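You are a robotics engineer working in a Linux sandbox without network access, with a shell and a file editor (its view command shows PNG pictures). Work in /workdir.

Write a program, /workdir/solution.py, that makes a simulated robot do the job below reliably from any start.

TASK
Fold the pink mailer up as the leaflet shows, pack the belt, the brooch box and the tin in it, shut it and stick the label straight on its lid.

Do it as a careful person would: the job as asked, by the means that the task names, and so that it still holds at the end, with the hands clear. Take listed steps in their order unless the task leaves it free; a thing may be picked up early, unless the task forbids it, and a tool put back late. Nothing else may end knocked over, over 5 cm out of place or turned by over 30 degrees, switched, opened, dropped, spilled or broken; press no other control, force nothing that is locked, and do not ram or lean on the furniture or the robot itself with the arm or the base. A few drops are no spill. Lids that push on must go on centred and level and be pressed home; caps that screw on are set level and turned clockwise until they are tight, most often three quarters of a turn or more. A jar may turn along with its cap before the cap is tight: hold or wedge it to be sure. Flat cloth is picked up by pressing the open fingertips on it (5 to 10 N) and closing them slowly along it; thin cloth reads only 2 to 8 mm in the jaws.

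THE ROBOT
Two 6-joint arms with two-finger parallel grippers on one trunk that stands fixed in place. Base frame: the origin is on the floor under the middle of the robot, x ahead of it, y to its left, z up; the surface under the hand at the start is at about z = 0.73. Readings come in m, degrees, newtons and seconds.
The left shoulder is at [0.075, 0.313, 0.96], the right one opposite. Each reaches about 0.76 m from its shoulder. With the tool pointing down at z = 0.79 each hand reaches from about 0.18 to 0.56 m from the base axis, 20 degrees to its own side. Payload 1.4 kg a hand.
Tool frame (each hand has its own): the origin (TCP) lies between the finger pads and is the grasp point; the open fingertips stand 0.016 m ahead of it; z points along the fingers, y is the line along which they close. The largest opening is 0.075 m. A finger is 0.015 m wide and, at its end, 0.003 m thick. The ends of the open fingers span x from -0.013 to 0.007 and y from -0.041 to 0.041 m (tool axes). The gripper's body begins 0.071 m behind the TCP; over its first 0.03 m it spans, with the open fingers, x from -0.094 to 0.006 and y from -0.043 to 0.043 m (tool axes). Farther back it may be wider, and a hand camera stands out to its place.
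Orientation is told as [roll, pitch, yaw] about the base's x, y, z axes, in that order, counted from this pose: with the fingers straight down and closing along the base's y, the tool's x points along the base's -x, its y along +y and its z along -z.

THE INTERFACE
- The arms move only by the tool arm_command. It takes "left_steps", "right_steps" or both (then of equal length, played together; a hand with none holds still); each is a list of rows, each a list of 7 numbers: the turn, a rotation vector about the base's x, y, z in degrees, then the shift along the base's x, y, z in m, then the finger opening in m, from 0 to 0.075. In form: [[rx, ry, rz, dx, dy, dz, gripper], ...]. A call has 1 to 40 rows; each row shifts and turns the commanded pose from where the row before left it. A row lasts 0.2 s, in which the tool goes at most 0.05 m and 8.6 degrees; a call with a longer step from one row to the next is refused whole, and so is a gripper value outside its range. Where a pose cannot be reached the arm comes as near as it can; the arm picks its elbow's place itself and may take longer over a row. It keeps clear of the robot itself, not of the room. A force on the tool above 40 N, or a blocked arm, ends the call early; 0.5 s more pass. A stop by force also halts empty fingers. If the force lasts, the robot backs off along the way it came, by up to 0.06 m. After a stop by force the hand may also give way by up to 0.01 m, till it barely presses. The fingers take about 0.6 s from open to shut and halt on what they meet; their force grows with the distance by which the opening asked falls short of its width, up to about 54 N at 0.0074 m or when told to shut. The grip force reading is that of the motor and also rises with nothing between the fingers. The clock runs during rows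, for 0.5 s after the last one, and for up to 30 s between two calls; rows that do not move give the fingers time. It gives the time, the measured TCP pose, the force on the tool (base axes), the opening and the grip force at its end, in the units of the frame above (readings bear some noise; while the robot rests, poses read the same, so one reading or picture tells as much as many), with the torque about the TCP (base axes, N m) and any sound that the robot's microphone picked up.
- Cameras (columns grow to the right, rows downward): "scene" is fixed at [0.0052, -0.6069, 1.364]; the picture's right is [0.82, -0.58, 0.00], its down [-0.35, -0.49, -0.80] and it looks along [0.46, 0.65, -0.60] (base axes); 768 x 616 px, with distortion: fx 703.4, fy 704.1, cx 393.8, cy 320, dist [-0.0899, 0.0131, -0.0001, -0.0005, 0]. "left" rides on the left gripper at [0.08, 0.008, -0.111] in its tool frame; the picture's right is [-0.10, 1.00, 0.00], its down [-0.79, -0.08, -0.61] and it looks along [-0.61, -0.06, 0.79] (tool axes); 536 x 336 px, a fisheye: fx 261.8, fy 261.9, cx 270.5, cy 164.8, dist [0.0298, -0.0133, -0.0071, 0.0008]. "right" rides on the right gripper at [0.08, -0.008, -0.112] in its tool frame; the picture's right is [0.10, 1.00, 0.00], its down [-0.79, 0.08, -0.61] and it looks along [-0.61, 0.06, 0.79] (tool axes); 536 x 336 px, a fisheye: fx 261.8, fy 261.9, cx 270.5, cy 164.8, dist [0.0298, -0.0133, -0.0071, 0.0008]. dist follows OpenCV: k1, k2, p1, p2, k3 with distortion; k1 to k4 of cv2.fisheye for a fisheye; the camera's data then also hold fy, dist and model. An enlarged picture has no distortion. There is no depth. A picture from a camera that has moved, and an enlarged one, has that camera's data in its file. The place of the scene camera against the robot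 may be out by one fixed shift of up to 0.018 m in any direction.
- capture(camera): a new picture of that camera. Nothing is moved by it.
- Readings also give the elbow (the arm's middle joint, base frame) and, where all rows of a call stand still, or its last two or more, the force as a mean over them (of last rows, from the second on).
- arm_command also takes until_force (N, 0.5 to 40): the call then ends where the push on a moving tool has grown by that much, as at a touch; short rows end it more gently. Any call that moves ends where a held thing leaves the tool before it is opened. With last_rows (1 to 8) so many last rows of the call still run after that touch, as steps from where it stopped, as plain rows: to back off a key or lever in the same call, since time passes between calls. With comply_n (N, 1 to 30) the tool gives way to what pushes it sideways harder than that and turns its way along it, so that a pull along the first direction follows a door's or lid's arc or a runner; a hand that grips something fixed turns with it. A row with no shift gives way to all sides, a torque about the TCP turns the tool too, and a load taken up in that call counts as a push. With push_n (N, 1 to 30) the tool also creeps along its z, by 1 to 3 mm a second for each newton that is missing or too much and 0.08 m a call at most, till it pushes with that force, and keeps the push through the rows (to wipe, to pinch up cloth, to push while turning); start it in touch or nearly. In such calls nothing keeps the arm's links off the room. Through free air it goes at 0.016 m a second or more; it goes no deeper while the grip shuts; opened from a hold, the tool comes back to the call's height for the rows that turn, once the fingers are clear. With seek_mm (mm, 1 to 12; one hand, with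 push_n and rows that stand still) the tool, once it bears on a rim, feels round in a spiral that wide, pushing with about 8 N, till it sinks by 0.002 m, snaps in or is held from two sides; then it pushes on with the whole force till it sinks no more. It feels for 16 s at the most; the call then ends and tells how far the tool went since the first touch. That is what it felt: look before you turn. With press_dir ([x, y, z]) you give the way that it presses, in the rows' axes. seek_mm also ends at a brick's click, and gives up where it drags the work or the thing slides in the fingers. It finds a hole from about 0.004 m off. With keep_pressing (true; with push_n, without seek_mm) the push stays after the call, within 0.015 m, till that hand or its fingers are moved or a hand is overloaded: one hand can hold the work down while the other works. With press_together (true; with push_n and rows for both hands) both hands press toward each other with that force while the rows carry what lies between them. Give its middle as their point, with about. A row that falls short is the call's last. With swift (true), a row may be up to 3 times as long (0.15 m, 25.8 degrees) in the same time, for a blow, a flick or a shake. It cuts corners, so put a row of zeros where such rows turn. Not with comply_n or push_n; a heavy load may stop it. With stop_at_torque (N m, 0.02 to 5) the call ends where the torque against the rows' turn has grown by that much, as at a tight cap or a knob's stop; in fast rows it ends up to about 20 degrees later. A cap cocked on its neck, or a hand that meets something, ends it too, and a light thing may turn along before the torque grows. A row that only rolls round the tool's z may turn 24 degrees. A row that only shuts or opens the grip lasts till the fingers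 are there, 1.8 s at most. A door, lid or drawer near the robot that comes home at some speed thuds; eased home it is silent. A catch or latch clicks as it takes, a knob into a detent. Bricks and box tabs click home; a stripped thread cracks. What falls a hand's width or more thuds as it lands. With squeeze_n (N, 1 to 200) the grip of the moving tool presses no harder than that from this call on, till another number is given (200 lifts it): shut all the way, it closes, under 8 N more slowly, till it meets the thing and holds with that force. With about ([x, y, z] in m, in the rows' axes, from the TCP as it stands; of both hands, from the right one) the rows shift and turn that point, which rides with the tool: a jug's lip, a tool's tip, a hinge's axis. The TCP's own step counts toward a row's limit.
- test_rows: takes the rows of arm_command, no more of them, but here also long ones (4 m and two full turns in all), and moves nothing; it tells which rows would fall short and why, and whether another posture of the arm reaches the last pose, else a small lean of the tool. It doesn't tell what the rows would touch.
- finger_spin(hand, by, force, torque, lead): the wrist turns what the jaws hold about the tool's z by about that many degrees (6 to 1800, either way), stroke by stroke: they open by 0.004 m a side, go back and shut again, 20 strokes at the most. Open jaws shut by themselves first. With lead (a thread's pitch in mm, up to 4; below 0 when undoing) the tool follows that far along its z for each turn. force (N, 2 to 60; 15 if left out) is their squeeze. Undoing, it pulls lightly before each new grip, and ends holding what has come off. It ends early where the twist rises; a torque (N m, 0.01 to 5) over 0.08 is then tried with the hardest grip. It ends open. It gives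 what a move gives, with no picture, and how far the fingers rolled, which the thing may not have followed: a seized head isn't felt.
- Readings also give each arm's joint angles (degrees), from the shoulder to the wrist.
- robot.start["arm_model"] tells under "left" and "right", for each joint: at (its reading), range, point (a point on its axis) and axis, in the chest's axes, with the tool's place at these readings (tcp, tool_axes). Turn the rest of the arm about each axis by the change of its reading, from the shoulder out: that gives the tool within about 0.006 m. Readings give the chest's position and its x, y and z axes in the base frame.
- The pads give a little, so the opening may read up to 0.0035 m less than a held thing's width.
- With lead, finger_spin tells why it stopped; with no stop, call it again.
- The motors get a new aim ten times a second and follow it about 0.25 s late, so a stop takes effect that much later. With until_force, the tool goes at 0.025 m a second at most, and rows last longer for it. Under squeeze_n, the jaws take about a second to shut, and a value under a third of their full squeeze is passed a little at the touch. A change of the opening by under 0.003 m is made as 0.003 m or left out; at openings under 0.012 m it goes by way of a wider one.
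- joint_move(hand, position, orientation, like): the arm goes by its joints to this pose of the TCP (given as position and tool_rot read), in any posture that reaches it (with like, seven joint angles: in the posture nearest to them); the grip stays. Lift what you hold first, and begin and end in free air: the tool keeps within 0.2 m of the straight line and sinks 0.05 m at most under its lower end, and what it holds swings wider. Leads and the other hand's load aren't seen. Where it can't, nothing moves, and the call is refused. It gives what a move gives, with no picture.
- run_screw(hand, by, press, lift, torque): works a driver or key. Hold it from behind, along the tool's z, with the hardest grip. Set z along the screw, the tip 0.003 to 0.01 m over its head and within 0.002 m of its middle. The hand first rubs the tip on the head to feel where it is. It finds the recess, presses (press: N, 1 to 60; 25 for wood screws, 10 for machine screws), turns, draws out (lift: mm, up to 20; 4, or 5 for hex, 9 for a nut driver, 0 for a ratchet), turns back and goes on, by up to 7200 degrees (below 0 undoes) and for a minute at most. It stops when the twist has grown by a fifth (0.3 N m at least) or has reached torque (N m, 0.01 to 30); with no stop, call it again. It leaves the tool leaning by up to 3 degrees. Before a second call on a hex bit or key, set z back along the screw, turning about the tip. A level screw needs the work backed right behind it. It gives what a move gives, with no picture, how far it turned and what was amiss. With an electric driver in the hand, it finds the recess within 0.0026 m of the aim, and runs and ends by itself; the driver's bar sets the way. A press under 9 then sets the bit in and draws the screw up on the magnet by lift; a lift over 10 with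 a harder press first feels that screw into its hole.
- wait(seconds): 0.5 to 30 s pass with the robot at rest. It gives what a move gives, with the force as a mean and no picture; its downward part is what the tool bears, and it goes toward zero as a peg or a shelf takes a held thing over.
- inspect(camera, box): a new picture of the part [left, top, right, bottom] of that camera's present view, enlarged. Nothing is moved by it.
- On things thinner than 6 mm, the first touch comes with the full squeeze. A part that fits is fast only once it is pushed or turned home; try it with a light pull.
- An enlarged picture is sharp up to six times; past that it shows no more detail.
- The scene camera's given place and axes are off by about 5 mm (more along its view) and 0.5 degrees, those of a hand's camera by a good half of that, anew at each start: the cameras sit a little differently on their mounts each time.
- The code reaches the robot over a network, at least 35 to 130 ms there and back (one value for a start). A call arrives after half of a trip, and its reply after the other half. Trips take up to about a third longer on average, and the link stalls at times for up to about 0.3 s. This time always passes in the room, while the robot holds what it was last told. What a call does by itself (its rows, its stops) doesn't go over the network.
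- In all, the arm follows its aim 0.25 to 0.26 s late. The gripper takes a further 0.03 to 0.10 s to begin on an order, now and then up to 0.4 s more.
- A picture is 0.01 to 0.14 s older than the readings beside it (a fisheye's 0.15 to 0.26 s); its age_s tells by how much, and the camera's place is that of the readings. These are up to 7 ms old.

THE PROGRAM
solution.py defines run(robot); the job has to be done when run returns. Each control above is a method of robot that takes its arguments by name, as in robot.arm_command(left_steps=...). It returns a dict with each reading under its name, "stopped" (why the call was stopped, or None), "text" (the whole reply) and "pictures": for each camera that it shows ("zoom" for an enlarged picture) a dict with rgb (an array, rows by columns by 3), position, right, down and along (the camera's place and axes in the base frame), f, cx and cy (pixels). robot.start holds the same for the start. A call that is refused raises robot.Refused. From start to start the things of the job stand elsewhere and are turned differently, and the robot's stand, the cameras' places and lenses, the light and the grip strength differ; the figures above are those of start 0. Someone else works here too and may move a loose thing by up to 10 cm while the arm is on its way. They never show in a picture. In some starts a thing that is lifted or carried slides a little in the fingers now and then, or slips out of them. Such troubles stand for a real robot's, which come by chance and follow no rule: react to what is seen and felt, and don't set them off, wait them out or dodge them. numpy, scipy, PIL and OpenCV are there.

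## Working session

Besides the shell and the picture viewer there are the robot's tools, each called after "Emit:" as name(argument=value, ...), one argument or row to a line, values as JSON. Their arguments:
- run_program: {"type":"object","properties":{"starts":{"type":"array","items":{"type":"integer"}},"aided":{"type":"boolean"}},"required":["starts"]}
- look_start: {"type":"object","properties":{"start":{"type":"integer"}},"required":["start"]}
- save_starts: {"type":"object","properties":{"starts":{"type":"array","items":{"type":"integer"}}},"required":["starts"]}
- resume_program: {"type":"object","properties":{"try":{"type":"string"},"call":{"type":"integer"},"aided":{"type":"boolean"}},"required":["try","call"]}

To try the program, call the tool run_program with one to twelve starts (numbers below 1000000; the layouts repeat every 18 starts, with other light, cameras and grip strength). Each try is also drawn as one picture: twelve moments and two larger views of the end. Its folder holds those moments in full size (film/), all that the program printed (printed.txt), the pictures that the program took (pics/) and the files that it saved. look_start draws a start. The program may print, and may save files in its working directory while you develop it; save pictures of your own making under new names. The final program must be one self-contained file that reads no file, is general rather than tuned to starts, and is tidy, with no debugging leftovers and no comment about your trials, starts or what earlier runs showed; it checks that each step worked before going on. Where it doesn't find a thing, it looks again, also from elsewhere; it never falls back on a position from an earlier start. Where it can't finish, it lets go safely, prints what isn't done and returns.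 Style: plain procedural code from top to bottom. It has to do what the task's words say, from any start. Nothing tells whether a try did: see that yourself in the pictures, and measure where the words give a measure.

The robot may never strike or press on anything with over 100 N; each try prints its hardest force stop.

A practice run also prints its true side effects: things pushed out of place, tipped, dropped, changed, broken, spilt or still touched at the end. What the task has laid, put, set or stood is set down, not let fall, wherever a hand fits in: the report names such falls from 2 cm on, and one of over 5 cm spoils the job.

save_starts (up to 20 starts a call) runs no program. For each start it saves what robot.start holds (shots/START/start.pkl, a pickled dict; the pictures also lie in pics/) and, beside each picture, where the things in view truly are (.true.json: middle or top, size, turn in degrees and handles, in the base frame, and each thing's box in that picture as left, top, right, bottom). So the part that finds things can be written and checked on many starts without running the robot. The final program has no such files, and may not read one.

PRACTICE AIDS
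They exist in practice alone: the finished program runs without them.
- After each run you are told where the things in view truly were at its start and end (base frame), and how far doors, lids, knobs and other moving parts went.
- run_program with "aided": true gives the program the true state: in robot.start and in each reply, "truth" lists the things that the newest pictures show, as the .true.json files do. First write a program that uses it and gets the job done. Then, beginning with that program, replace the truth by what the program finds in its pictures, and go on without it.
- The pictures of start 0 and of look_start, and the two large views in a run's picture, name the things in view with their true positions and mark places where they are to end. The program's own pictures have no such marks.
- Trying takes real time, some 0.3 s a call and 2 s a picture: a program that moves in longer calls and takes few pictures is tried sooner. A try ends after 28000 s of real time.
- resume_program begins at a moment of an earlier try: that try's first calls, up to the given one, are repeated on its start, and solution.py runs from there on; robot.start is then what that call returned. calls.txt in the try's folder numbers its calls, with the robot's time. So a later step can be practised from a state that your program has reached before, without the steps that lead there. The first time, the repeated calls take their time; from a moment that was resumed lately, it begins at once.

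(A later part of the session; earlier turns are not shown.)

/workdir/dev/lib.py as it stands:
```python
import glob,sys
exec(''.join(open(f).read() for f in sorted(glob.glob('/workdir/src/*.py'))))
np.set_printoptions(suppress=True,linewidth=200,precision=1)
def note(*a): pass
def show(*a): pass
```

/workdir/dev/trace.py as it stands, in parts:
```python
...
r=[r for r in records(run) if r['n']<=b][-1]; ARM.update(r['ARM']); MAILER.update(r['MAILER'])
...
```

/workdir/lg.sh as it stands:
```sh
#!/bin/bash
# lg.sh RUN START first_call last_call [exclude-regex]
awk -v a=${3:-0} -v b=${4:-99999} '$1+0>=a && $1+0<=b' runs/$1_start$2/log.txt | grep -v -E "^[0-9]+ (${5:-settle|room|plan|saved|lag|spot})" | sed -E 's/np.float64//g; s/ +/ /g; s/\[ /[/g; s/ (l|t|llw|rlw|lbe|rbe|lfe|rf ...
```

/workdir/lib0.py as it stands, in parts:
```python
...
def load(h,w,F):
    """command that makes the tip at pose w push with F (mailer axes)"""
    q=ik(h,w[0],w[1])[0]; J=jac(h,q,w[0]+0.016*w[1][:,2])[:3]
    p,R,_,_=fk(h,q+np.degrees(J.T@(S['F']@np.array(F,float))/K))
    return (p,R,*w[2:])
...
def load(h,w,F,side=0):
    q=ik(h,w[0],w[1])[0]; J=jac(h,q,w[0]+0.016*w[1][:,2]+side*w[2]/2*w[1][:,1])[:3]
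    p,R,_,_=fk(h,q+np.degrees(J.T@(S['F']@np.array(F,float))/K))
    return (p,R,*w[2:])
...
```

```bash
cd /workdir && cat src/30_model.py
```

```text
# ---------------------------------------------------------------- the mailer as hinged panels

CARD = 3.0
TABLE = 730.0
MAILER = dict(place=vec(380, -60, TABLE), yaw=-90.0, folds={})


def circle(x, y, radius, first, last, count):
    return [(x + radius * cos(a), y + radius * sin(a)) for a in np.linspace(first, last, count)]


def mirror(points, sx=1, sy=1):
    """Mirrored points, still anticlockwise."""
    return [(sx * x, sy * y) for x, y in points][::sx * sy]


def edge_samples(lines, step=4):
    """Points (x, y, dx, dy) about a step apart along the lines."""
    samples = []
    for line in lines:
        for a, b in zip(np.array(line[:-1], float), np.array(line[1:], float)):
            count = max(1, round(np.linalg.norm(b - a) / step))
            samples += [[*(a + (b - a) * (i + 0.5) / count), *unit(b - a)] for i in range(count)]
    return np.array(samples).reshape(-1, 4)


def blank_panels():
    """Each panel's parent, crease, outline and cut edges on the flat blank."""
    panels = {}

    def add(name, parent, crease, outline, cuts):
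        panels[name] = dict(parent=parent, crease=vec(*crease, 0), outline=np.array(outline, float),
                            out=np.sign(vec(*crease, 0)), cuts=edge_samples(cuts), hull=ConvexHull(outline).equations,
                            rim=edge_samples([outline + outline[:1]] * ("wall top" not in name), 8))

    slot = [(79.3, 16.8), (79.3, 39.5), (84.3, 39.5), (84.3, 16.8), (79.3, 16.8)]
    rim = [(-85, -114.7), *circle(0, -114.7, 11, 180, 0, 7), (85, -114.7)]
    tuck = [(72.5, 218.5), *circle(52, 253, 20.5, 0, 90, 5)]
    tuck += mirror(tuck, -1)
    ear = [(85, 57), (130.5, 57), (134.3, 61.5), (134.3, 96.8), (109.5, 111.2), (85, 112.4)]
    wing = [(77.5, 117.5), (85, 118.7), (96.7, 124.4), (109.5, 135.4), (120.3, 148.7), (128.6, 162), (128.6, 194),
            (77.5, 212.4)]
    outer = [(88, -55.3), (149.5, -55.3), (149.5, 55.3), (88, 55.3)]
    inner = [(156.5, -51), (214.5, -48.2), (214.5, 48.2), (156.5, 51)]
    add("base", None, (0, 0), [(-88, -54), (88, -54), (88, 54), (-88, 54)],
        [mirror(slot, sx, sy) for sx in (1, -1) for sy in (1, -1)])
    add("front wall", "base", (0, -54), [(-85, -54), *rim, (85, -54)], [rim])
    add("back wall", "base", (0, 54), [(85, 54), (85, 115), (-85, 115), (-85, 54)], [])
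    add("lid", "back wall", (0, 115), [(77.5, 115), (77.5, 218.5), (-77.5, 218.5), (-77.5, 115)], [])
    add("tuck", "lid", (0, 218.5), tuck, [tuck])
    for side, s in SIDE.items():
        add(side + " front ear", "front wall", (85 * s, 0), mirror(ear, s, -1), [mirror(ear, s, -1)])
        add(side + " back ear", "back wall", (85 * s, 0), mirror(ear, s), [mirror(ear, s)])
        add(side + " lid wing", "lid", (77.5 * s, 0), mirror(wing, s), [mirror(wing, s)])
        add(side + " outer wall", "base", (88 * s, 0), mirror(outer, s),
            [mirror([(95, -55.3), outer[1]], s, sy) for sy in (1, -1)])
        add(side + " wall top", side + " outer wall", (149.5 * s, 0),
            mirror([(149.5, -51), inner[0], inner[3], (149.5, 51)], s), [])
        add(side + " inner wall", side + " wall top", (156.5 * s, 0), mirror(inner, s),
            [mirror(inner[:2] + [(214.5, -39)], s, sy) for sy in (1, -1)] + [mirror([(214.5, -16), (214.5, 16)], s)])
    return panels


PANELS = blank_panels()
# Which points of the panels' rims lie on cut edges rather than on creases.
IS_CUT = np.concatenate([np.linalg.norm(panel["rim"][:, None] * (1, 1, 5, 5) - np.vstack([panel["cuts"] * (1, 1, 5, 5), [0] * 4]), axis=2).min(1) < 3
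                         for panel in PANELS.values()])


def panel_frames(mailer):
    """For each panel (R, t): a point of the flat blank's middle plane lies at R @ point + t."""
    frames = {"base": (turn(mailer["yaw"] * UP), mailer["place"] + CARD / 2 * UP)}
    for name, panel in PANELS.items():
        if panel["parent"]:
            R0, t0 = frames[panel["parent"]]
            R = turn(cross(panel["out"], UP) * mailer["folds"].get(name, 0))
            frames[name] = (R0 @ R, t0 + R0 @ (panel["crease"] - R @ panel["crease"]))
    return frames


def within(outline, points):
    a, b = outline, np.roll(outline, -1, 0)
    x, y = points[:, :1], points[:, 1:2]
    crossing = x < (b[:, 0] - a[:, 0]) * (y - a[:, 1]) / (b[:, 1] - a[:, 1] + 1e-9) + a[:, 0]
    return (((a[:, 1] > y) != (b[:, 1] > y)) & crossing).sum(1) % 2 == 1


def first_hit(frames, eye, points):
    """Where the rays from the eye first meet card: 1 at the points themselves, infinite if nowhere."""
    nearest = np.full(len(points), np.inf)
    for name, (R, t) in frames.items():
        e, q = (eye - t) @ R, (points - t) @ R
        along = (np.sign(e[2]) * CARD / 2 - e[2]) / (q[:, 2] - e[2] + 1e-9)
        met = (along > 0) & within(PANELS[name]["outline"], e + along[:, None] * (q - e))
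        nearest = np.where(met, np.minimum(along, nearest), nearest)
    return nearest


def on_mailer(*point):
    return MAILER["place"] + along_mailer(*point)


def along_mailer(*direction):
    return turn(MAILER["yaw"] * UP) @ vec(*direction)


def in_mailer(point):
    return (point - MAILER["place"]) @ turn(MAILER["yaw"] * UP)


def fold(name):
    return MAILER["folds"].get(name, 0.0)


def folded(changes=(), without=()):
    """The panels' frames as they are, or as they would be with some folds changed."""
    frames = panel_frames({**MAILER, "folds": {**MAILER["folds"], **dict(changes)}})
    return {name: frame for name, frame in frames.items() if name not in without}


def on_panel(name, x, y):
    """Where a point of the flat blank now is, in the mailer's frame."""
    R, t = folded()[name]
    return in_mailer(R @ vec(x, y, 0) + t)


def panel_axes(name, changes=()):
    """Where the flat blank's X, Y and Z now point on a panel, in the mailer's frame."""
    return (turn(-MAILER["yaw"] * UP) @ folded(changes)[name][0]).T


# ---------------------------------------------------------------- room for the hands

def gripper_balls():
    """Rows (x, y, z, radius, finger) that roughly fill the shut gripper, from its fingertips."""
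    balls = []
    for z, half in ((-3, 1.6), (-10, 2.3), (-19, 3.4), (-30, 5), (-42, 7.5), (-55, 10.5), (-70, 13.5)):
        far = np.interp(-z, (0, 51, 71), (-6, -55, -94))
        for x in np.linspace(6 - half, far + half, 2 + int((6 - far) / 18)):
            balls += [(x, s * half, z, half, s) for s in (1, -1)]
    balls += [(x, y, -102, 17, 0) for x in (-9, -33, -56, -79) for y in (-27, 0, 27)]
    balls += [(-ROLL_OFFSET, 0, z, 36, 0) for z in (-130, -155, -182)]
    balls += [(x, 0, -140, 12, 0) for x in (5, 30, 55)] + [(84, 0, -135, 24, 0)]
    return np.array(balls)


GRIPPER = gripper_balls()
# Balls along the arm, as mixtures of the shoulder, the elbow, the wrist and the wrist's centre.
LINK_BALLS = np.array([(0, 0, 0.5, 0.5), *((0, t, 1 - t, 0) for t in np.linspace(0, 1, 6)), (0.2, 0.8, 0, 0), (0.4, 0.6, 0, 0)])
RADII = np.r_[GRIPPER[:, 3], 46, [46] * len(LINK_BALLS)]
# The room that each ball should keep from the card, which the fingertips are meant to touch.
CARD_ROOM = np.r_[np.minimum(-0.22 * GRIPPER[:, 2] - 3, 18), [18] * (1 + len(LINK_BALLS))]
# Boxes are (middle, axes, half size).
BODY = [(vec(0, 0, 823), np.eye(3), vec(152, 480, 23)), *((vec(60, y, 900), np.eye(3), vec(55, 55, 70)) for y in (300, -300))]
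ROOM = {}


def arm_balls(hand, way):
    """Middles of the balls round the gripper, the wrist and the arm."""
    local = GRIPPER[:, :3] + np.multiply.outer(way["gap"], GRIPPER[:, 4:] * (0, 0.5, 0))
    _, _, joint_axes, joints = forward(hand, inverse(hand, way["p"], way["R"])[0])
    motor = joints[..., 4:5, :] - 64 * SIDE[hand] * joint_axes[..., 4:5, :]
    links = LINK_BALLS @ joints[..., 1:5, :]
    return np.concatenate([way["p"][..., None, :] + local @ way["R"].swapaxes(-1, -2), motor, links], -2)


def box_gaps(points, boxes):
    """How far points keep from the nearest box; below zero inside one."""
    beyond = (np.abs((points - middle) @ R) - half for middle, R, half in boxes)
    return np.min([np.linalg.norm(np.maximum(b, 0), axis=-1) + np.minimum(b.max(-1), 0) for b in beyond], 0)


def hand_gaps(balls, others):
    squares = dot(balls, balls) + dot(others, others)[:, 0] - 2 * balls @ others.T
    return (np.sqrt(np.abs(squares)) - RADII).min(-1) - RADII


def card_gaps(balls, frames):
    least = balls[..., 2] - MAILER["place"][2]
    for name, (R, t) in frames.items():
        hull, local = PANELS[name]["hull"], (balls - t) @ R
        aside = np.maximum((local[..., :2] @ hull[:, :2].T + hull[:, 2]).max(-1), 0)
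        least = np.minimum(least, np.hypot(aside, local[..., 2]) - CARD / 2)
    return least - RADII


def other(hand):
    return HANDS[1 - HANDS.index(hand)]


def room_gaps(hand, way, beside):
    """For each ball, how far it keeps from the robot, the things about and the other hand's poses beside it."""
    order = as_commanded(hand, way)
    balls, told = arm_balls(hand, way), arm_balls(hand, order)
    gaps = [box_gaps(balls, BODY) - RADII, 1.5 * (box_gaps(told, BODY) - RADII - 15 - STATE["caution"])]
    for name, box in ROOM.items():
        gaps.append(box_gaps(balls, [box]) - RADII + (20 - CARD_ROOM) * (name in STATE["at work on"]))
    for theirs in beside:
        gaps += [hand_gaps(balls, arm_balls(other(hand), theirs)) + 0.8 * CARD_ROOM - 4,
                 hand_gaps(told, arm_balls(other(hand), as_commanded(other(hand), theirs))) - 4 - STATE["caution"]]
    return np.min(gaps, 0)


def crowding(hand, way, shapes, beside=None):
    """How short of room a pose is, or each of an array of them; infinite if it cannot be taken."""
    order = as_commanded(hand, way)
    joints = np.minimum(inverse(hand, way["p"], way["R"])[1], inverse(hand, order["p"], order["R"])[1])
    short = 20 - room_gaps(hand, way, [ARM[other(hand)]["aim"]] if beside is None else beside)
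    balls = arm_balls(hand, way)
    for frames in shapes:
        short = np.maximum(short, CARD_ROOM - card_gaps(balls, frames))
    short = np.maximum(np.concatenate([short, 24 - 2 * joints[..., None]], -1), 0)
    return np.where(short.max(-1) < 18, short.max(-1) ** 2 + 0.2 * (short ** 2).sum(-1), np.inf)


def stacked(ways):
    """Waypoints, or waypoints of arrays, as one waypoint of arrays."""
    return {key: np.array([way[key] for way in ways]) for key in ("p", "R", "gap", "force", "torque", "finger")}


def least_crowded(hand, paths, shapes=None, beside=None):
    """(cost, path) of the first of several paths with enough room, or else of the one with the most."""
    best = (np.inf, None)
    for path in paths:
        cost = crowding(hand, stacked(path), [folded()] if shapes is None else shapes, beside).max()
        if cost < best[0]:
            best = (cost, path)
        if cost < 40:
            break
    return best


def roomiest(hand, paths, shapes=None, beside=None):
    cost, path = least_crowded(hand, paths, shapes, beside)
    note("room", hand, cost)  #dev
    if path is None:
        raise Failed(f"there is no room for the {hand} hand to work")
    return path


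def home(hand, gap=75.0):
    return pose(vec(250, -380 * SIDE[hand], 940), TOOL_DOWN, gap)


def clearance(hand, way, bulk=0.0):
    """How far an arm keeps from everything, with a thing of some bulk at its fingertips."""
    gaps = np.minimum(card_gaps(arm_balls(hand, way), folded()), room_gaps(hand, way, [ARM[other(hand)]["aim"]]))
    return (gaps - bulk * (CARD_ROOM < 0)).min(-1)


def free_ways(hand, goal, bulk):
    """Ways through free air to a pose: the straight one in the joints if it is clear, and then detours. They go slowly close to things."""
    start = ARM[hand]["aim"]
    (first, _), (last, margin), (away, _) = (inverse(hand, w["p"], w["R"]) for w in (start, goal, home(hand)))
    if margin < 0:
        raise Failed(f"a place is out of the {hand} arm's reach")
    ends = [(w["p"], min(clearance(hand, w, bulk), 25) - 3) for w in (start, goal)]
    chance, limits = np.random.default_rng(0), (JOINT_LOW + 3, JOINT_HIGH - 3)
    for number in range(400):
        pull = min(0.3 + number / 16, 1)
        leads = [inverse(hand, w["p"] + pull * (chance.uniform(0, 70) * UP - chance.uniform(0, 90) * w["R"][:, 2]), w["R"])[0]
                 for w in (start, goal)]
        vias = [q + pull * chance.uniform(0, 1) * (away - q) * (1, 1, 1, 1, 1, chance.uniform(0, 1))
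                + pull * chance.normal(0, 8, 6) for q in leads]
        vias = [leads[0], *vias, leads[1]] if number % 2 == 0 else leads
        vias = [np.clip(q, *(np.clip(end + joint_error(hand, q), *limits) for end in limits)) for q in vias if number]
        corners = [first, *vias, last]
        joints = np.vstack([np.linspace(a, b, int(np.abs((b - a) / vec(4, 4, 4, 7, 7, 8)).max()) + 2)[1:]
                            for a, b in zip(corners[:-1], corners[1:])])
        p, R = forward(hand, joints)[:2]
        gain, enough = (0.15, 22) if number < 100 else (0.05, 22 - number / 35)
        needed = np.minimum(enough, np.minimum(*(c + gain * np.linalg.norm(p - end, axis=1) for end, c in ends)))
        needed -= max(0, number - 200) / 30
        gaps = np.interp(np.linspace(0, 1, len(p) + 1)[1:], (0.4, 0.7), (start["gap"], goal["gap"]))
        room = clearance(hand, dict(pose(p, R), gap=gaps), bulk)
        if (room > needed).all():
            ways = [dict(goal, p=a, R=b, gap=c) for a, b, c in zip(p, R, gaps)]
            rows = np.where(np.minimum(room, np.r_[room[1:], room[-1]]) < 16, 3, 1)
            yield [between(a, b, (k + 1) / count) for a, b, count in zip([slack(start), *ways], ways, rows) for k in range(count)]


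def travel(hand, goal, rest=1, bulk=0.0):
    """Go through free air to a pose. Where the robot turns a way down, other ones are tried."""
    trouble, caution = Failed(f"there is no free way for the {hand} arm"), STATE["caution"]
    for skipped in (0, 1, 4, 9, 16):
        ways = next(islice(free_ways(hand, goal, bulk), skipped, None), None)
        if ways is None:
            break
        # The robot's guard reckons with the opening that the fingers have when a call begins.
        closing = sum(way["gap"] > goal["gap"] + 1 for way in ways) + 1 if ARM[hand]["aim"]["gap"] > goal["gap"] + 15 else 0
        try:
            for part, rows in ((ways[:closing], 0), (ways[closing:], rest)):
                if part:
                    move({hand: part}, speed=45, spin=8.3, rest=rows, patience=0)
            return
        except TurnedDown as reason:
            note("STOP turned down", str(reason)[:150])  #dev
            trouble, STATE["caution"] = reason, caution + 7
    raise trouble


# ---------------------------------------------------------------- how to hold the hand along a stroke

def all_stances():
    """Tool axes in the mailer's frame, about 15 degrees apart, from straight down to nearly level."""
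    stances = []
    for tilt, step in ((0, 360), (12, 45), (23, 30), (34, 15), (45, 15), (56, 15), (66, 15)):
        for heading in range(0, 360, step):
            lean = turn(tilt * cross(vec(cos(heading), sin(heading), 0), UP))
            stances += [lean @ turn(spin * UP) @ TOOL_DOWN for spin in range(0, 360, 15)]
    return np.array(stances)


STANCES = all_stances()
CAMERA_SIDE, JAW_LINE, POINTING = STANCES.transpose(2, 0, 1)


def knot(point, push=(0, 0, 0), folds=(), force=(0, 0, 0), gap=0.0, finger=0, only=True, panel=None):
    """A place, in the mailer's frame, where a fingertip touches a panel while it pushes one way."""
    return dict(point=vec(*point), push=vec(*push), shapes=[folded(f) for f in (folds if isinstance(folds, list) else [folds])],
                force=vec(*force), gap=gap, finger=finger, only=np.broadcast_to(only, len(STANCES)), panel=panel)


def overlap(hand, k, way):
    """How far the fingers would reach through the panel that their tip is to push."""
    (R, t), hull = k["shapes"][0][k["panel"]], PANELS[k["panel"]]["hull"]
    local = (arm_balls(hand, way) - t) @ R
    aside = (local[..., :2] @ hull[:, :2].T + hull[:, 2]).max(-1)
    depth = np.sign(along_mailer(*k["push"]) @ R[:, 2]) * local[..., 2] + CARD / 2
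    return np.maximum(np.minimum(depth, 3 - aside) + RADII, 0)[..., np.flatnonzero(GRIPPER[:, 4])].max(-1)


def knot_pose(k, stance):
    """The fingertip stands back from the card by what it measures that way."""
    back = np.abs(k["push"] @ STANCES[stance]) @ (4.5, 1.5 if k["finger"] else 3.0, 0)
    return pose(MAILER["place"] + (k["point"] - back[..., None] * k["push"]) @ turn(MAILER["yaw"] * UP).T,
                turn(MAILER["yaw"] * UP) @ STANCES[stance], k["gap"], along_mailer(*k["force"]), k["finger"])


def knot_costs(hand, k, beside=None):
    """The stances that can be taken at a knot, how short of room they are, and their joint angles."""
    stances = np.flatnonzero(k["only"])
    way = knot_pose(k, stances)
    q, margin = inverse(hand, way["p"], way["R"])
    stances, q = stances[margin > 3], q[margin > 3]
    way = knot_pose(k, stances)
    cost = crowding(hand, way, k["shapes"], beside) + (4 * overlap(hand, k, way) ** 2 if k["panel"] else 0)
    best = np.argsort(cost)[:min(500, np.isfinite(cost).sum())]
    return stances[best], cost[best], q[best]


def plan(hand, knots, beside=None):
    """Waypoints through the knots, with the hand turned so that it has room and turns little."""
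    layers = []
    for k in knots:
        stances, cost, q = knot_costs(hand, k, beside)
        before = None
        if layers and len(stances):
            last, total, last_q, _ = layers[-1]
            cosines = (STANCES[stances].reshape(-1, 9) @ STANCES[last].reshape(-1, 9).T - 1) / 2
            swing = np.degrees(np.arccos(np.clip(cosines, -1, 1)))
            steps = total + np.where((swing < 25) & (np.abs(q[:, None] - last_q).max(2) < 45), 0.1 * swing ** 2, np.inf)
            before, cost = steps.argmin(1), cost + steps.min(1)
        if not np.isfinite(cost).any():
            note("no plan at", len(layers), k["point"], len(stances))  #dev
            raise Failed(f"there is no room for the {hand} hand to work")
        layers.append((stances, cost, q, before))
    ways, choice = [], layers[-1][1].argmin()
    note("plan", hand, layers[-1][1].min())  #dev
    for k, (stances, _, _, before) in zip(knots[::-1], layers[::-1]):
        ways.insert(0, knot_pose(k, stances[choice]))
        choice = None if before is None else before[choice]
    return ways
```

```bash
cd /workdir && cat dev/trace.py; ls runs/*/replies.pkl | wc -l; ls -la runs/09*/replies.pkl | awk '{print $5,$9}'; grep "=====" runs/092_start64/log.txt; python3 - <<'E'
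import pickle,numpy as np,glob,re
np.set_printoptions(suppress=True,precision=1,linewidth=200)
for d in sorted(glob.glob('/workdir/runs/09[25]_start*')+glob.glob('/workdir/runs/089_start*')):
    out=[]; ref={}
    for f in sorted(glob.glob(d+'/state_*.pkl'),key=lambda f:int(re.findall(r'\d+',f)[-1]))[1:]:
        S=pickle.load(open(f,'rb')); r=S['g']['STATE']['reply']
        for h in('left','right'):
            A=S['g']['ARM'][h]
            if np.linalg.norm(A['aim']['p'][[0,2]]-(250,940))<1:
                e=np.delete(r[h+'_joint angles'],2)-A['q']
                if np.abs(e).max()>2: out.append(f"{re.findall(r'\d+',f)[-1]}{h[0]}{e}")
    print(d[-11:],len(out),*out[:2])
E
```

```text
# trace.py RUN START hand a b [state call] : measured pose (no flex) in the mailer's frame for each call
import sys,pickle,glob
exec(open('/workdir/dev/lib.py').read()); sys.path.insert(0,'/workdir/dev'); from vw import records
run=f'{sys.argv[1]}_start{sys.argv[2]}'; hs={'l':['left'],'r':['right'],'b':HANDS}[sys.argv[3]]; a,b=map(int,sys.argv[4:6])
r=[r for r in records(run) if r['n']<=b][-1]; ARM.update(r['ARM']); MAILER.update(r['MAILER'])
f=open(f'/workdir/runs/{run}/replies.pkl','rb')
while 1:
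    try: n,k,kw,rep=pickle.load(f)
    except EOFError: break
    if a<=n<=b and k in('arm_command','wait'):
        STATE['reply']=rep; s=f"{n} {max([len(v) for v in kw.values() if isinstance(v,list)],default=0)}r sq{kw.get('squeeze_n','')}"
        for h in hs:
            q=read_joints(h); p,R=forward(h,q+joint_error(h,q))[:2]; z=R[:,2]@turn(MAILER['yaw']*UP)
            s+=f" | {in_mailer(p).round(1)} t{np.degrees(np.arccos(-z[2])):.0f} h{angle_of(z[0],z[1]):.0f} gap{read_gap(h):.1f} g{rep[h+'_grasp_force']:.0f} F{(vec(*rep[h+'_wrist_force'])@turn(MAILER['yaw']*UP)).round()}"
        print(s,rep.get('heard') or '',(rep['stopped'] or '')[:50])
155
5051438 runs/090_start49/replies.pkl
4302770 runs/091_start52/replies.pkl
25919685 runs/092_start64/replies.pkl
28618778 runs/092_start65/replies.pkl
28082252 runs/092_start66/replies.pkl
26698018 runs/092_start67/replies.pkl
27595765 runs/092_start68/replies.pkl
24121463 runs/092_start69/replies.pkl
25940821 runs/092_start70/replies.pkl
15287738 runs/092_start71/replies.pkl
25771003 runs/092_start72/replies.pkl
25361497 runs/092_start73/replies.pkl
31297005 runs/092_start74/replies.pkl
26865545 runs/092_start75/replies.pkl
11769169 runs/094_start71/replies.pkl
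0 ===== 0 get_ready t=0 real=0
165 ===== 1 do_front_wall t=184 real=194
359 ===== 2 do_back_wall t=409 real=388
470 ===== 3 do_right_ears t=562 real=551
613 ===== 4 do_left_ears t=720 real=748
750 ===== 5 do_left_side t=863 real=930
868 ===== 6 do_right_side t=1015 real=1097
089_start49 0
089_start51 0
089_start52 0
089_start53 0
089_start54 0
089_start55 0
089_start58 0
089_start59 0
089_start60 0
089_start61 0
089_start62 0
089_start63 0
092_start64 0
092_start65 0
092_start66 0
092_start67 0
092_start68 0
092_start69 0
092_start70 0
092_start71 0
092_start72 0
092_start73 1 1503r[ 1.5 -0.5  0.8 -0.6 -0.1  2. ]
092_start74 0
092_start75 0
095_start64 4 965r[ 0.6 -1.8 -5.5  7.8  0.   0.5] 1063r[ 0.9 -1.9 -5.4  7.6 -0.5  0.7]
095_start66 0
095_start69 0
095_start71 0
095_start72 0
095_start75 0
095_start76 0
095_start77 0
095_start78 0
095_start79 0
095_start80 0
095_start81 0
```

```bash
cd /workdir && python3 - <<'E'
import pickle,glob,re,collections
C=collections.Counter(); ex={}
for p in sorted(glob.glob('/workdir/runs/0[789]*/replies.pkl')):
    f=open(p,'rb')
    while 1:
        try: n,k,kw,rep=pickle.load(f)
        except Exception: break
        if k in('arm_command','joint_move','wait'):
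            for line in rep['text'].splitlines():
                key=re.sub(r'[-\d.]+','#',line)[:70]
                C[key]+=1; ex.setdefault(key,(p[14:25],n,line[:260]))
for k,c in C.most_common(): print(c,ex[k])
E
```

```text
52587 ('070_start0/', 2, 'time: 1.1')
52587 ('070_start0/', 2, 'left_position: [0.3014, 0.552, 0.9603]')
52587 ('070_start0/', 2, 'left_tool_rot: [0.8, 0.2, 0.2]')
52587 ('070_start0/', 2, 'left_wrist_force: [-3.4, -2.5, -2.1]')
52587 ('070_start0/', 2, 'left_wrist_torque: [0.0, -0.05, 0.0]')
52587 ('070_start0/', 2, 'left_finger_gap: 0.0751')
52587 ('070_start0/', 2, 'left_grasp_force: 0.1')
52587 ('070_start0/', 2, 'left_joint angles: [-41.1, 23.9, 0.0, 80.1, 75.7, 90.8, -40.9]')
52587 ('070_start0/', 2, 'left_elbow: [0.1559, 0.3839, 1.2011]')
52587 ('070_start0/', 2, 'right_position: [0.3168, -0.1027, 0.9746]')
52587 ('070_start0/', 2, 'right_tool_rot: [0.4, 0.2, 0.2]')
52587 ('070_start0/', 2, 'right_wrist_force: [0.2, -0.7, 0.8]')
52587 ('070_start0/', 2, 'right_wrist_torque: [-0.01, 0.06, 0.02]')
52587 ('070_start0/', 2, 'right_finger_gap: 0.0751')
52587 ('070_start0/', 2, 'right_grasp_force: 0.0')
52587 ('070_start0/', 2, 'right_joint angles: [33.1, 19.3, 0.0, 83.1, 77.5, 89.6, 32.9]')
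52587 ('070_start0/', 2, 'right_elbow: [0.1501, -0.2409, 1.209]')
52587 ('070_start0/', 2, 'chest position: [-0.0001, 0.0001, 0.9601]')
52587 ('070_start0/', 2, 'chest axes: [[1.0, 0.0, 0.0], [0.0, 1.0, 0.0], [0.0, 0.0, 1.0]]')
28814 ('070_start0/', 2, "left joints allow a turn about the tool's z of: [70.0, -170.0]")
28255 ('070_start0/', 5, "right joints allow a turn about the tool's z of: [80.0, -160.0]")
14505 ('070_start0/', 8, 'left_mean force: [0.87, 0.12, 0.08]')
14505 ('070_start0/', 8, 'right_mean force: [-1.59, -2.0, -0.55]')
7505 ('070_start1/', 373, 'stops so far: 1, the hardest at 40 N')
3519 ('070_start14', 214, 'stops so far: 1')
562 ('073_start15', 2, 'head pan, tilt: [-2.6, 59.4]')
93 ('073_start0/', 888, 'heard: click, click')
37 ('073_start10', 499, 'stopped in row 16 (left hand): the arm was blocked; the commanded pose is now the measured one')
26 ('070_start14', 214, 'stopped in row 7 (left hand): the arm was blocked (hand on something outside); the commanded pose is now the measured one')
14 ('070_start1/', 373, 'stopped in row 23 (right hand): the force on the tool passed its limit at 40 N (the readings are from after the stop); the commanded pose is now the measured one')
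14 ('070_start1/', 910, 'stopped in row 12 (left hand): the force on the tool passed its limit at 40 N (the readings are from after the stop); the commanded pose is now the measured one')
13 ('070_start0/', 292, 'stopped in row 6 (left hand): the held thing left the tool; the commanded pose is now the measured one')
8 ('070_start12', 1149, 'stopped in row 4 (right hand): the arm was blocked; the commanded pose is now the measured one')
5 ('083_start50', 286, 'stopped in row 5 (right hand): the held thing left the tool; the commanded pose is now the measured one')
2 ('073_start17', 248, 'stopped in row 2 (right hand): the arm was blocked (hand on something outside); the commanded pose is now the measured one')
1 ('070_start1/', 857, "left hand out of reach, approached as far as the arm can: row 1 (row 1: the arm can't take that pose from this posture; short by 0.0 m and 4.0 degrees)")
```

```bash
cd /workdir && W=200 ./lg.sh 095 71 0 1160 "settle|plan|saved|lag|spot" | cut -c1-200 | sed -n '1,200p' | grep -v -E "^[0-9]+ (room|hold)" | awk '$1+0<200 || $1+0>=640'
```

```text
0 ===== 0 get_ready t=0 real=0
63 calibration views right 10
105 calibration views left 9
116 press l aim [-110. 0. 3.] is [-108. -2.1 0.1] M[442 -47 731] -81 t0 
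126 press l aim [-20. 120. 4.6] is [-20.9 119.3 2.3] M[442 -47 732] -81 t0 
136 press l aim [-20. -85. 3.] is [-19.1 -87.3 1.9] M[442 -47 732] -81 t0 
151 press r aim [110. -0. 3.] is [107.9 -1.6 1.7] M[442 -47 731] -81 t0 
161 press r aim [20. 120. 4.6] is [18.2 119.6 4.4] M[443 -47 732] -81 t0 
171 press r aim [20. -85. 3.] is [18.4 -86.5 2.9] M[443 -47 732] -81 t0 
175 calibrated [436.8 -50.3 730.7] -81.9 [(array([0.2, 0.3, -0.1, 0.4, -1.2, -3.3]), array([-1.1, 1.2, 1.3, -0.1, 0. , 0. ])), (array([-0.2, -0.3, 0.1, 1.3, 0.4, -0.9]), array([-1.3, 2.2, 2.4, 0. , -0
175 touch misses [(-1.0), (0.3), (0.9), (-0.4), (0.7), (0.7)]
182 frame [-6.2 -3.3 0.7] -0.9
199 ===== 1 do_front_wall t=232 real=176
199 place 65.1 [436.8 -50.3 730.7] -81.9 0
653 LOOK 6 c=0.94 moved -0.5,1.1,0.4 fw:83 bw:73 rfe:91 rbe:85 | err 0.0,-0.9,0.7 | M[375 47 731] -90 t0 fw=82
653 ===== 4 do_left_ears t=782 real=592
653 place 12.7 [374. 30. 730.7] -90.0 0
671 pinched 2.4 r aim [38. -58.2 35.7] is [36.7 -58.8 35.6] M[375 47 732] -90 t0 bw=74 fw=83 rbe=86 rfe=91
690 LOOK 3 c=0.84 moved 0.2,-1.9,0.1 bw:73 | err -1.2,-0.9,-0.1 | M[378 31 731] -89 t0 bw=74 fw=90 rbe=86 rfe=91
730 left front ear l aim [-49.4 -33.7 11.8] is [-49.5 -33.8 12.1] M[379 31 731] -90 t0 bw=74 fw=90 lfe=160 rbe=86 rfe=91
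762 left back ear l aim [-49.5 39.6 17.1] is [-49.7 40. 15.3] M[379 31 731] -90 t0 bw=70 fw=90 lbe=154 lfe=91 rbe=86 rfe=91
796 LOOK 6 c=0.94 moved 0.9,0.9,-0.3 fw:82 bw:69 lfe:92 lbe:88 | err -0.2,-1.0,0.7 | M[379 31 731] -90 t0 lbe=87 lfe=91 rfe=91
796 ===== 5 do_left_side t=937 real=726
796 place 12.8 [373. 28.9 730.7] -90.2 0
820 pinched 2.0 r aim [84. 44.5 35.2] is [83.6 46.2 37.1] M[381 32 732] -89 t0 bw=69 fw=82 lbe=87 rbe=90 rfe=91
836 LOOK 3 c=0.88 moved -1.3,2.6,-2.1 lfe:91 lbe:85 | err 0.6,-3.3,0.5 | M[384 33 732] -92 t0 bw=86 fw=82 lbe=87 rbe=88 rfe=91
843 rocked r aim [91.1 36.1 31.3] is [91.6 37.1 34. ] M[386 31 751] -92 t12 bw=86 rbe=87 rfe=91 row=11 rwt=1
849 opened 66.3 l aim [-81.5 15. 74.5] is [-74.7 16.6 79.4] M[380 24 732] -87 t0 bw=89 lbe=91 lfe=91 liw=13 low=90 lwt=40 rbe=94 rfe=91 rwt=1
854 rolled 26.2 l aim [-65. 32. 22.7] is [-57.3 44.1 34.8] M[381 25 732] -87 t0 bw=86 lbe=90 lfe=89 liw=62 low=90 lwt=89 rbe=93 rfe=91
864 squeezed 3 8.8 l aim [-84.5 32. 17. ] is [-79.3 36.5 16.6] M[381 28 732] -90 t0 lbe=90 lfe=90 liw=110 low=90 lwt=70 rbe=92 rfe=91 rwt=1
868 lock 13 9.5 F10 l aim [-84.5 32. 12. ] is [-78.9 37.7 16.1] M[381 29 731] -90 t0 lbe=90 lfe=90 liw=100 low=90 lwt=80 rbe=92 rfe=91 rwt=1
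870 lock 19 9.5 F21 l aim [-84.5 32. 12. ] is [-78.2 37.5 15.4] M[381 29 731] -90 t0 lbe=90 lfe=90 liw=99 low=90 lwt=81 rbe=92 rfe=91 rwt=1
872 lock 23 9.9 F22 l aim [-84.5 32. 12. ] is [-79.1 35.8 13.8] M[381 29 731] -90 t0 lbe=90 lfe=90 liw=91 low=90 lwt=89 rbe=92 rfe=91 rwt=1
900 pinched 2.4 r aim [38. -58.8 35.6] is [36.8 -61.3 36.4] M[377 35 733] -92 t0 bw=90 fw=84 lbe=90 lfe=90 liw=91 low=90 lwt=89 rbe=86 rfe=91
907 changed r aim [38. -53.4 36. ] is [36.8 -57.3 35.3] M[376 34 731] -91 t0 bw=90 fw=91 lbe=90 lfe=90 liw=91 low=90 lwt=89 rbe=86 rfe=91
911 lock 13 9.5 F15 l aim [-84.5 32. 12. ] is [-83.4 34.4 14.2] M[376 34 731] -91 t0 bw=90 fw=91 lbe=90 lfe=90 liw=91 low=90 lwt=89 rbe=86 rfe=91
913 lock 19 9.5 F21 l aim [-84.5 32. 12. ] is [-83.1 34.6 13.7] M[376 34 731] -91 t0 bw=90 fw=91 lbe=90 lfe=90 liw=91 low=90 lwt=90 rbe=86 rfe=91
915 lock 23 9.5 F25 l aim [-84.5 32. 12. ] is [-83.6 32.2 12.6] M[376 34 731] -91 t0 bw=90 fw=91 lbe=90 lfe=90 liw=91 low=90 lwt=90 rbe=86 rfe=91
920 pressed F25 l aim [-83. 32. 12.] is [-80.2 32.8 12.7] M[376 34 731] -91 t0 bw=90 fw=91 lbe=90 lfe=90 liw=89 low=90 lwt=90 rbe=86 rfe=91
926 squeezed 0 8.5 l aim [-84.5 32. 17. ] is [-83.8 33.9 16.9] M[377 34 732] -91 t0 bw=90 fw=91 lbe=90 lfe=90 liw=89 low=90 lwt=91 rbe=86 rfe=91
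930 lock 13 9.5 F11 l aim [-84.5 32. 12. ] is [-83.2 36. 14.8] M[377 34 731] -91 t0 bw=90 fw=91 lbe=90 lfe=90 liw=89 low=90 lwt=91 rbe=86 rfe=91
932 lock 19 9.5 F17 l aim [-84.5 32. 12. ] is [-83. 35.9 14.6] M[377 34 731] -91 t0 bw=90 fw=91 lbe=90 lfe=90 liw=89 low=90 lwt=91 rbe=86 rfe=91
934 lock 23 9.5 F22 l aim [-84.5 32. 12. ] is [-83. 34.8 13.6] M[377 34 731] -91 t0 bw=90 fw=91 lbe=90 lfe=90 liw=89 low=90 lwt=91 rbe=86 rfe=91
952 pinched 2.0 r aim [84. 37.1 32.2] is [83.3 36. 32. ] M[376 34 732] -92 t0 lbe=90 lfe=90 liw=90 low=90 lwt=91 rbe=90 rfe=91 rwt=1
959 changed r aim [84. 34.5 30.6] is [78.7 33.5 31.4] M[377 35 733] -91 t1 lbe=90 lfe=90 liw=90 low=90 lwt=91 rbe=90 rfe=91 rwt=1
963 lock 13 9.5 F16 l aim [-84.5 32. 12. ] is [-83.1 35.5 14.1] M[377 35 731] -91 t0 lbe=90 lfe=90 liw=90 low=90 lwt=91 rbe=90 rfe=91 rwt=1
965 lock 19 9.2 F19 l aim [-84.5 32. 12. ] is [-83.1 34.6 13.9] M[377 35 731] -91 t0 lbe=90 lfe=90 liw=90 low=90 lwt=91 rbe=90 rfe=91 rwt=1
967 lock 23 9.5 F23 l aim [-84.5 32. 12. ] is [-83. 33.2 12.9] M[377 35 731] -91 t0 lbe=90 lfe=90 liw=90 low=90 lwt=91 rbe=90 rfe=91 rwt=1
972 pressed F22 l aim [-83. 32. 12.] is [-80.4 34.2 13.3] M[376 35 731] -91 t0 lbe=90 lfe=90 liw=89 low=90 lwt=91 rbe=90 rfe=91 rwt=1
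978 squeezed 0 8.5 l aim [-84.5 32. 17. ] is [-84.2 34.8 16.4] M[377 34 732] -91 t0 bw=91 lbe=90 lfe=90 liw=88 low=90 lwt=92 rbe=90 rfe=91 rwt=1
982 lock 13 9.5 F13 l aim [-84.5 32. 12. ] is [-83.2 36.7 14.6] M[376 34 731] -91 t0 lbe=90 lfe=90 liw=88 low=90 lwt=92 rbe=90 rfe=91 rwt=1
984 lock 19 9.5 F17 l aim [-84.5 32. 12. ] is [-83.3 36.1 14.2] M[376 34 731] -91 t0 lbe=90 lfe=90 liw=88 low=90 lwt=92 rbe=90 rfe=91 rwt=1
986 lock 23 9.5 F21 l aim [-84.5 32. 12. ] is [-83.6 34.8 13.4] M[376 34 731] -91 t0 lbe=90 lfe=90 liw=88 low=90 lwt=92 rbe=90 rfe=91 rwt=1
991 pressed F21 l aim [-83. 32. 12.] is [-79.5 35.2 13.7] M[376 34 731] -91 t0 lbe=90 lfe=90 liw=88 low=90 lwt=92 rbe=90 rfe=91 rwt=1
997 squeezed 0 8.5 l aim [-84.5 32. 17. ] is [-84.3 36. 17.7] M[377 35 732] -91 t0 bw=91 lbe=90 lfe=90 liw=87 low=90 lwt=93 rbe=90 rfe=91 rwt=1
1001 lock 13 9.5 F12 l aim [-84.5 32. 12. ] is [-81.8 37.2 14.8] M[377 34 731] -91 t0 lbe=90 lfe=90 liw=87 low=90 lwt=93 rbe=90 rfe=91 rwt=1
1003 lock 19 9.2 F18 l aim [-84.5 32. 12. ] is [-82.2 36.8 14.5] M[377 34 731] -91 t0 lbe=90 lfe=90 liw=87 low=90 lwt=93 rbe=90 rfe=91 rwt=1
1005 lock 23 9.5 F21 l aim [-84.5 32. 12. ] is [-83.5 35.6 13.5] M[377 34 731] -91 t0 lbe=90 lfe=90 liw=87 low=90 lwt=93 rbe=90 rfe=91 rwt=1
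1019 pinched 2.4 r aim [38. -58.8 35.6] is [37.7 -61.2 35. ] M[379 35 733] -92 t1 bw=89 fw=85 lbe=90 lfe=89 liw=88 low=90 lwt=92 rbe=86 rfe=91
1026 changed r aim [38. -53.4 36. ] is [37.1 -56.8 35.7] M[376 36 733] -91 t1 bw=89 fw=91 lbe=90 lfe=90 liw=88 low=90 lwt=92 rbe=86 rfe=91
1030 lock 13 9.5 F15 l aim [-84.5 32. 12. ] is [-83.7 35.7 14.4] M[376 36 731] -91 t0 bw=89 fw=91 lbe=90 lfe=90 liw=88 low=90 lwt=92 rbe=86 rfe=91
1032 lock 19 9.5 F19 l aim [-84.5 32. 12. ] is [-84.3 35.7 13.9] M[376 36 731] -91 t0 bw=89 fw=91 lbe=90 lfe=90 liw=88 low=90 lwt=92 rbe=86 rfe=91
1034 lock 23 9.5 F23 l aim [-84.5 32. 12. ] is [-84.8 33.4 12.9] M[376 36 731] -91 t0 bw=89 fw=91 lbe=90 lfe=90 liw=88 low=90 lwt=92 rbe=86 rfe=91
1039 pressed F21 l aim [-83. 32. 12.] is [-81.2 34.3 13.5] M[376 36 731] -91 t0 bw=89 fw=91 lbe=90 lfe=90 liw=87 low=90 lwt=92 rbe=86 rfe=91
1045 squeezed 0 8.8 l aim [-84.5 32. 17. ] is [-85.5 34.5 17.9] M[376 35 732] -91 t0 bw=89 fw=91 lbe=90 lfe=90 liw=88 low=90 lwt=93 rbe=86 rfe=91
1049 lock 13 9.5 F12 l aim [-84.5 32. 12. ] is [-83.3 36.3 14.5] M[376 35 731] -91 t0 bw=89 fw=91 lbe=90 lfe=90 liw=88 low=90 lwt=92 rbe=86 rfe=91
1051 lock 19 9.5 F18 l aim [-84.5 32. 12. ] is [-84. 35.1 13.6] M[376 35 731] -91 t0 bw=89 fw=91 lbe=90 lfe=90 liw=88 low=90 lwt=92 rbe=86 rfe=91
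1053 lock 23 9.5 F24 l aim [-84.5 32. 12. ] is [-83.8 34.2 13.1] M[376 35 731] -91 t0 bw=89 fw=91 lbe=90 lfe=90 liw=88 low=90 lwt=92 rbe=86 rfe=91
1073 pinched 2.0 r aim [84. 37.1 32.2] is [82. 36.2 32.1] M[375 36 733] -91 t0 lbe=89 lfe=90 liw=88 low=90 lwt=92 rbe=90 rfe=91 rwt=1
1080 changed r aim [84. 34.5 30.6] is [77.9 33.8 31.2] M[375 36 733] -91 t1 lbe=90 lfe=90 liw=88 low=90 lwt=92 rbe=90 rfe=91 rwt=1
1084 lock 13 9.5 F14 l aim [-84.5 32. 12. ] is [-84.2 35.2 13.9] M[375 36 731] -91 t0 lbe=90 lfe=90 liw=88 low=90 lwt=92 rbe=90 rfe=91 rwt=1
1086 lock 19 9.5 F20 l aim [-84.5 32. 12. ] is [-83.4 34.4 13.7] M[375 36 731] -91 t0 lbe=90 lfe=90 liw=88 low=90 lwt=92 rbe=90 rfe=91 rwt=1
1088 lock 23 9.5 F25 l aim [-84.5 32. 12. ] is [-84. 33.1 12.8] M[375 36 731] -91 t0 lbe=90 lfe=90 liw=88 low=90 lwt=92 rbe=90 rfe=91 rwt=1
1093 pressed F22 l aim [-83. 32. 12.] is [-80.9 34. 13.1] M[375 36 731] -91 t0 lbe=90 lfe=90 liw=88 low=90 lwt=92 rbe=90 rfe=91 rwt=1
1099 squeezed 0 8.8 l aim [-84.5 32. 17. ] is [-84.7 34.9 16.8] M[375 35 732] -91 t0 bw=90 lbe=90 lfe=90 liw=88 low=90 lwt=93 rbe=90 rfe=91 rwt=1
1103 lock 13 9.5 F14 l aim [-84.5 32. 12. ] is [-83.2 36.9 14.5] M[375 34 731] -91 t0 lbe=90 lfe=90 liw=88 low=90 lwt=93 rbe=90 rfe=91 rwt=1
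1105 lock 19 9.5 F19 l aim [-84.5 32. 12. ] is [-82.6 36.3 14.3] M[375 34 731] -91 t0 lbe=90 lfe=90 liw=88 low=90 lwt=93 rbe=90 rfe=91 rwt=1
1107 lock 23 9.5 F22 l aim [-84.5 32. 12. ] is [-82.7 34.4 13.3] M[375 34 731] -91 t0 lbe=90 lfe=90 liw=88 low=90 lwt=93 rbe=90 rfe=91 rwt=1
1133 pinched 2.0 r aim [84. 37.1 32.2] is [82.5 35.6 32. ] M[373 35 733] -91 t1 lbe=89 lfe=90 liw=88 low=90 lwt=92 rbe=90 rfe=91 rwt=1
1140 changed r aim [84. 34.5 30.6] is [78. 32.8 31.3] M[374 36 733] -91 t1 lbe=90 lfe=90 liw=88 low=90 lwt=92 rbe=90 rfe=91 rwt=1
1144 lock 13 9.5 F13 l aim [-84.5 32. 12. ] is [-84.2 35.2 14.2] M[373 35 731] -91 t0 lbe=90 lfe=90 liw=88 low=90 lwt=92 rbe=90 rfe=91 rwt=1
1146 lock 19 9.5 F21 l aim [-84.5 32. 12. ] is [-82.6 34.8 14. ] M[373 35 731] -91 t0 lbe=90 lfe=90 liw=88 low=90 lwt=92 rbe=90 rfe=91 rwt=1
1148 lock 23 9.5 F22 l aim [-84.5 32. 12. ] is [-83.5 33.8 13.2] M[373 35 731] -91 t0 lbe=90 lfe=90 liw=88 low=90 lwt=92 rbe=90 rfe=91 rwt=1
1153 pressed F22 l aim [-83. 32. 12.] is [-80.8 33.7 13.2] M[373 35 731] -91 t0 lbe=90 lfe=90 liw=87 low=90 lwt=92 rbe=90 rfe=91 rwt=1
1155 TROUBLE the left side's tabs did not click
 ~~~~^^
 File "solution.py", line 2765, in do_left_side
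 repeat(fold_left_side, lambda: side_is_locked("left"), ["back wall", "left back ear", *side_panels("left")], 5)
 ~~~~~~^^^^^^^^^^^^^^^^^^^^^^^^^^^^^^^^^^^^^^^^^^^^^^^^^^^^^^^^^^^^^^^^^^^^^^^^^^^^^^^^^^^^^^^^^^^^^^^^^^^^^^^^^
 File "solution.py", line 2734, in repeat
 raise Failed("it did not work in several tries")
<run_path>.Failed: it did not work in several tries
```

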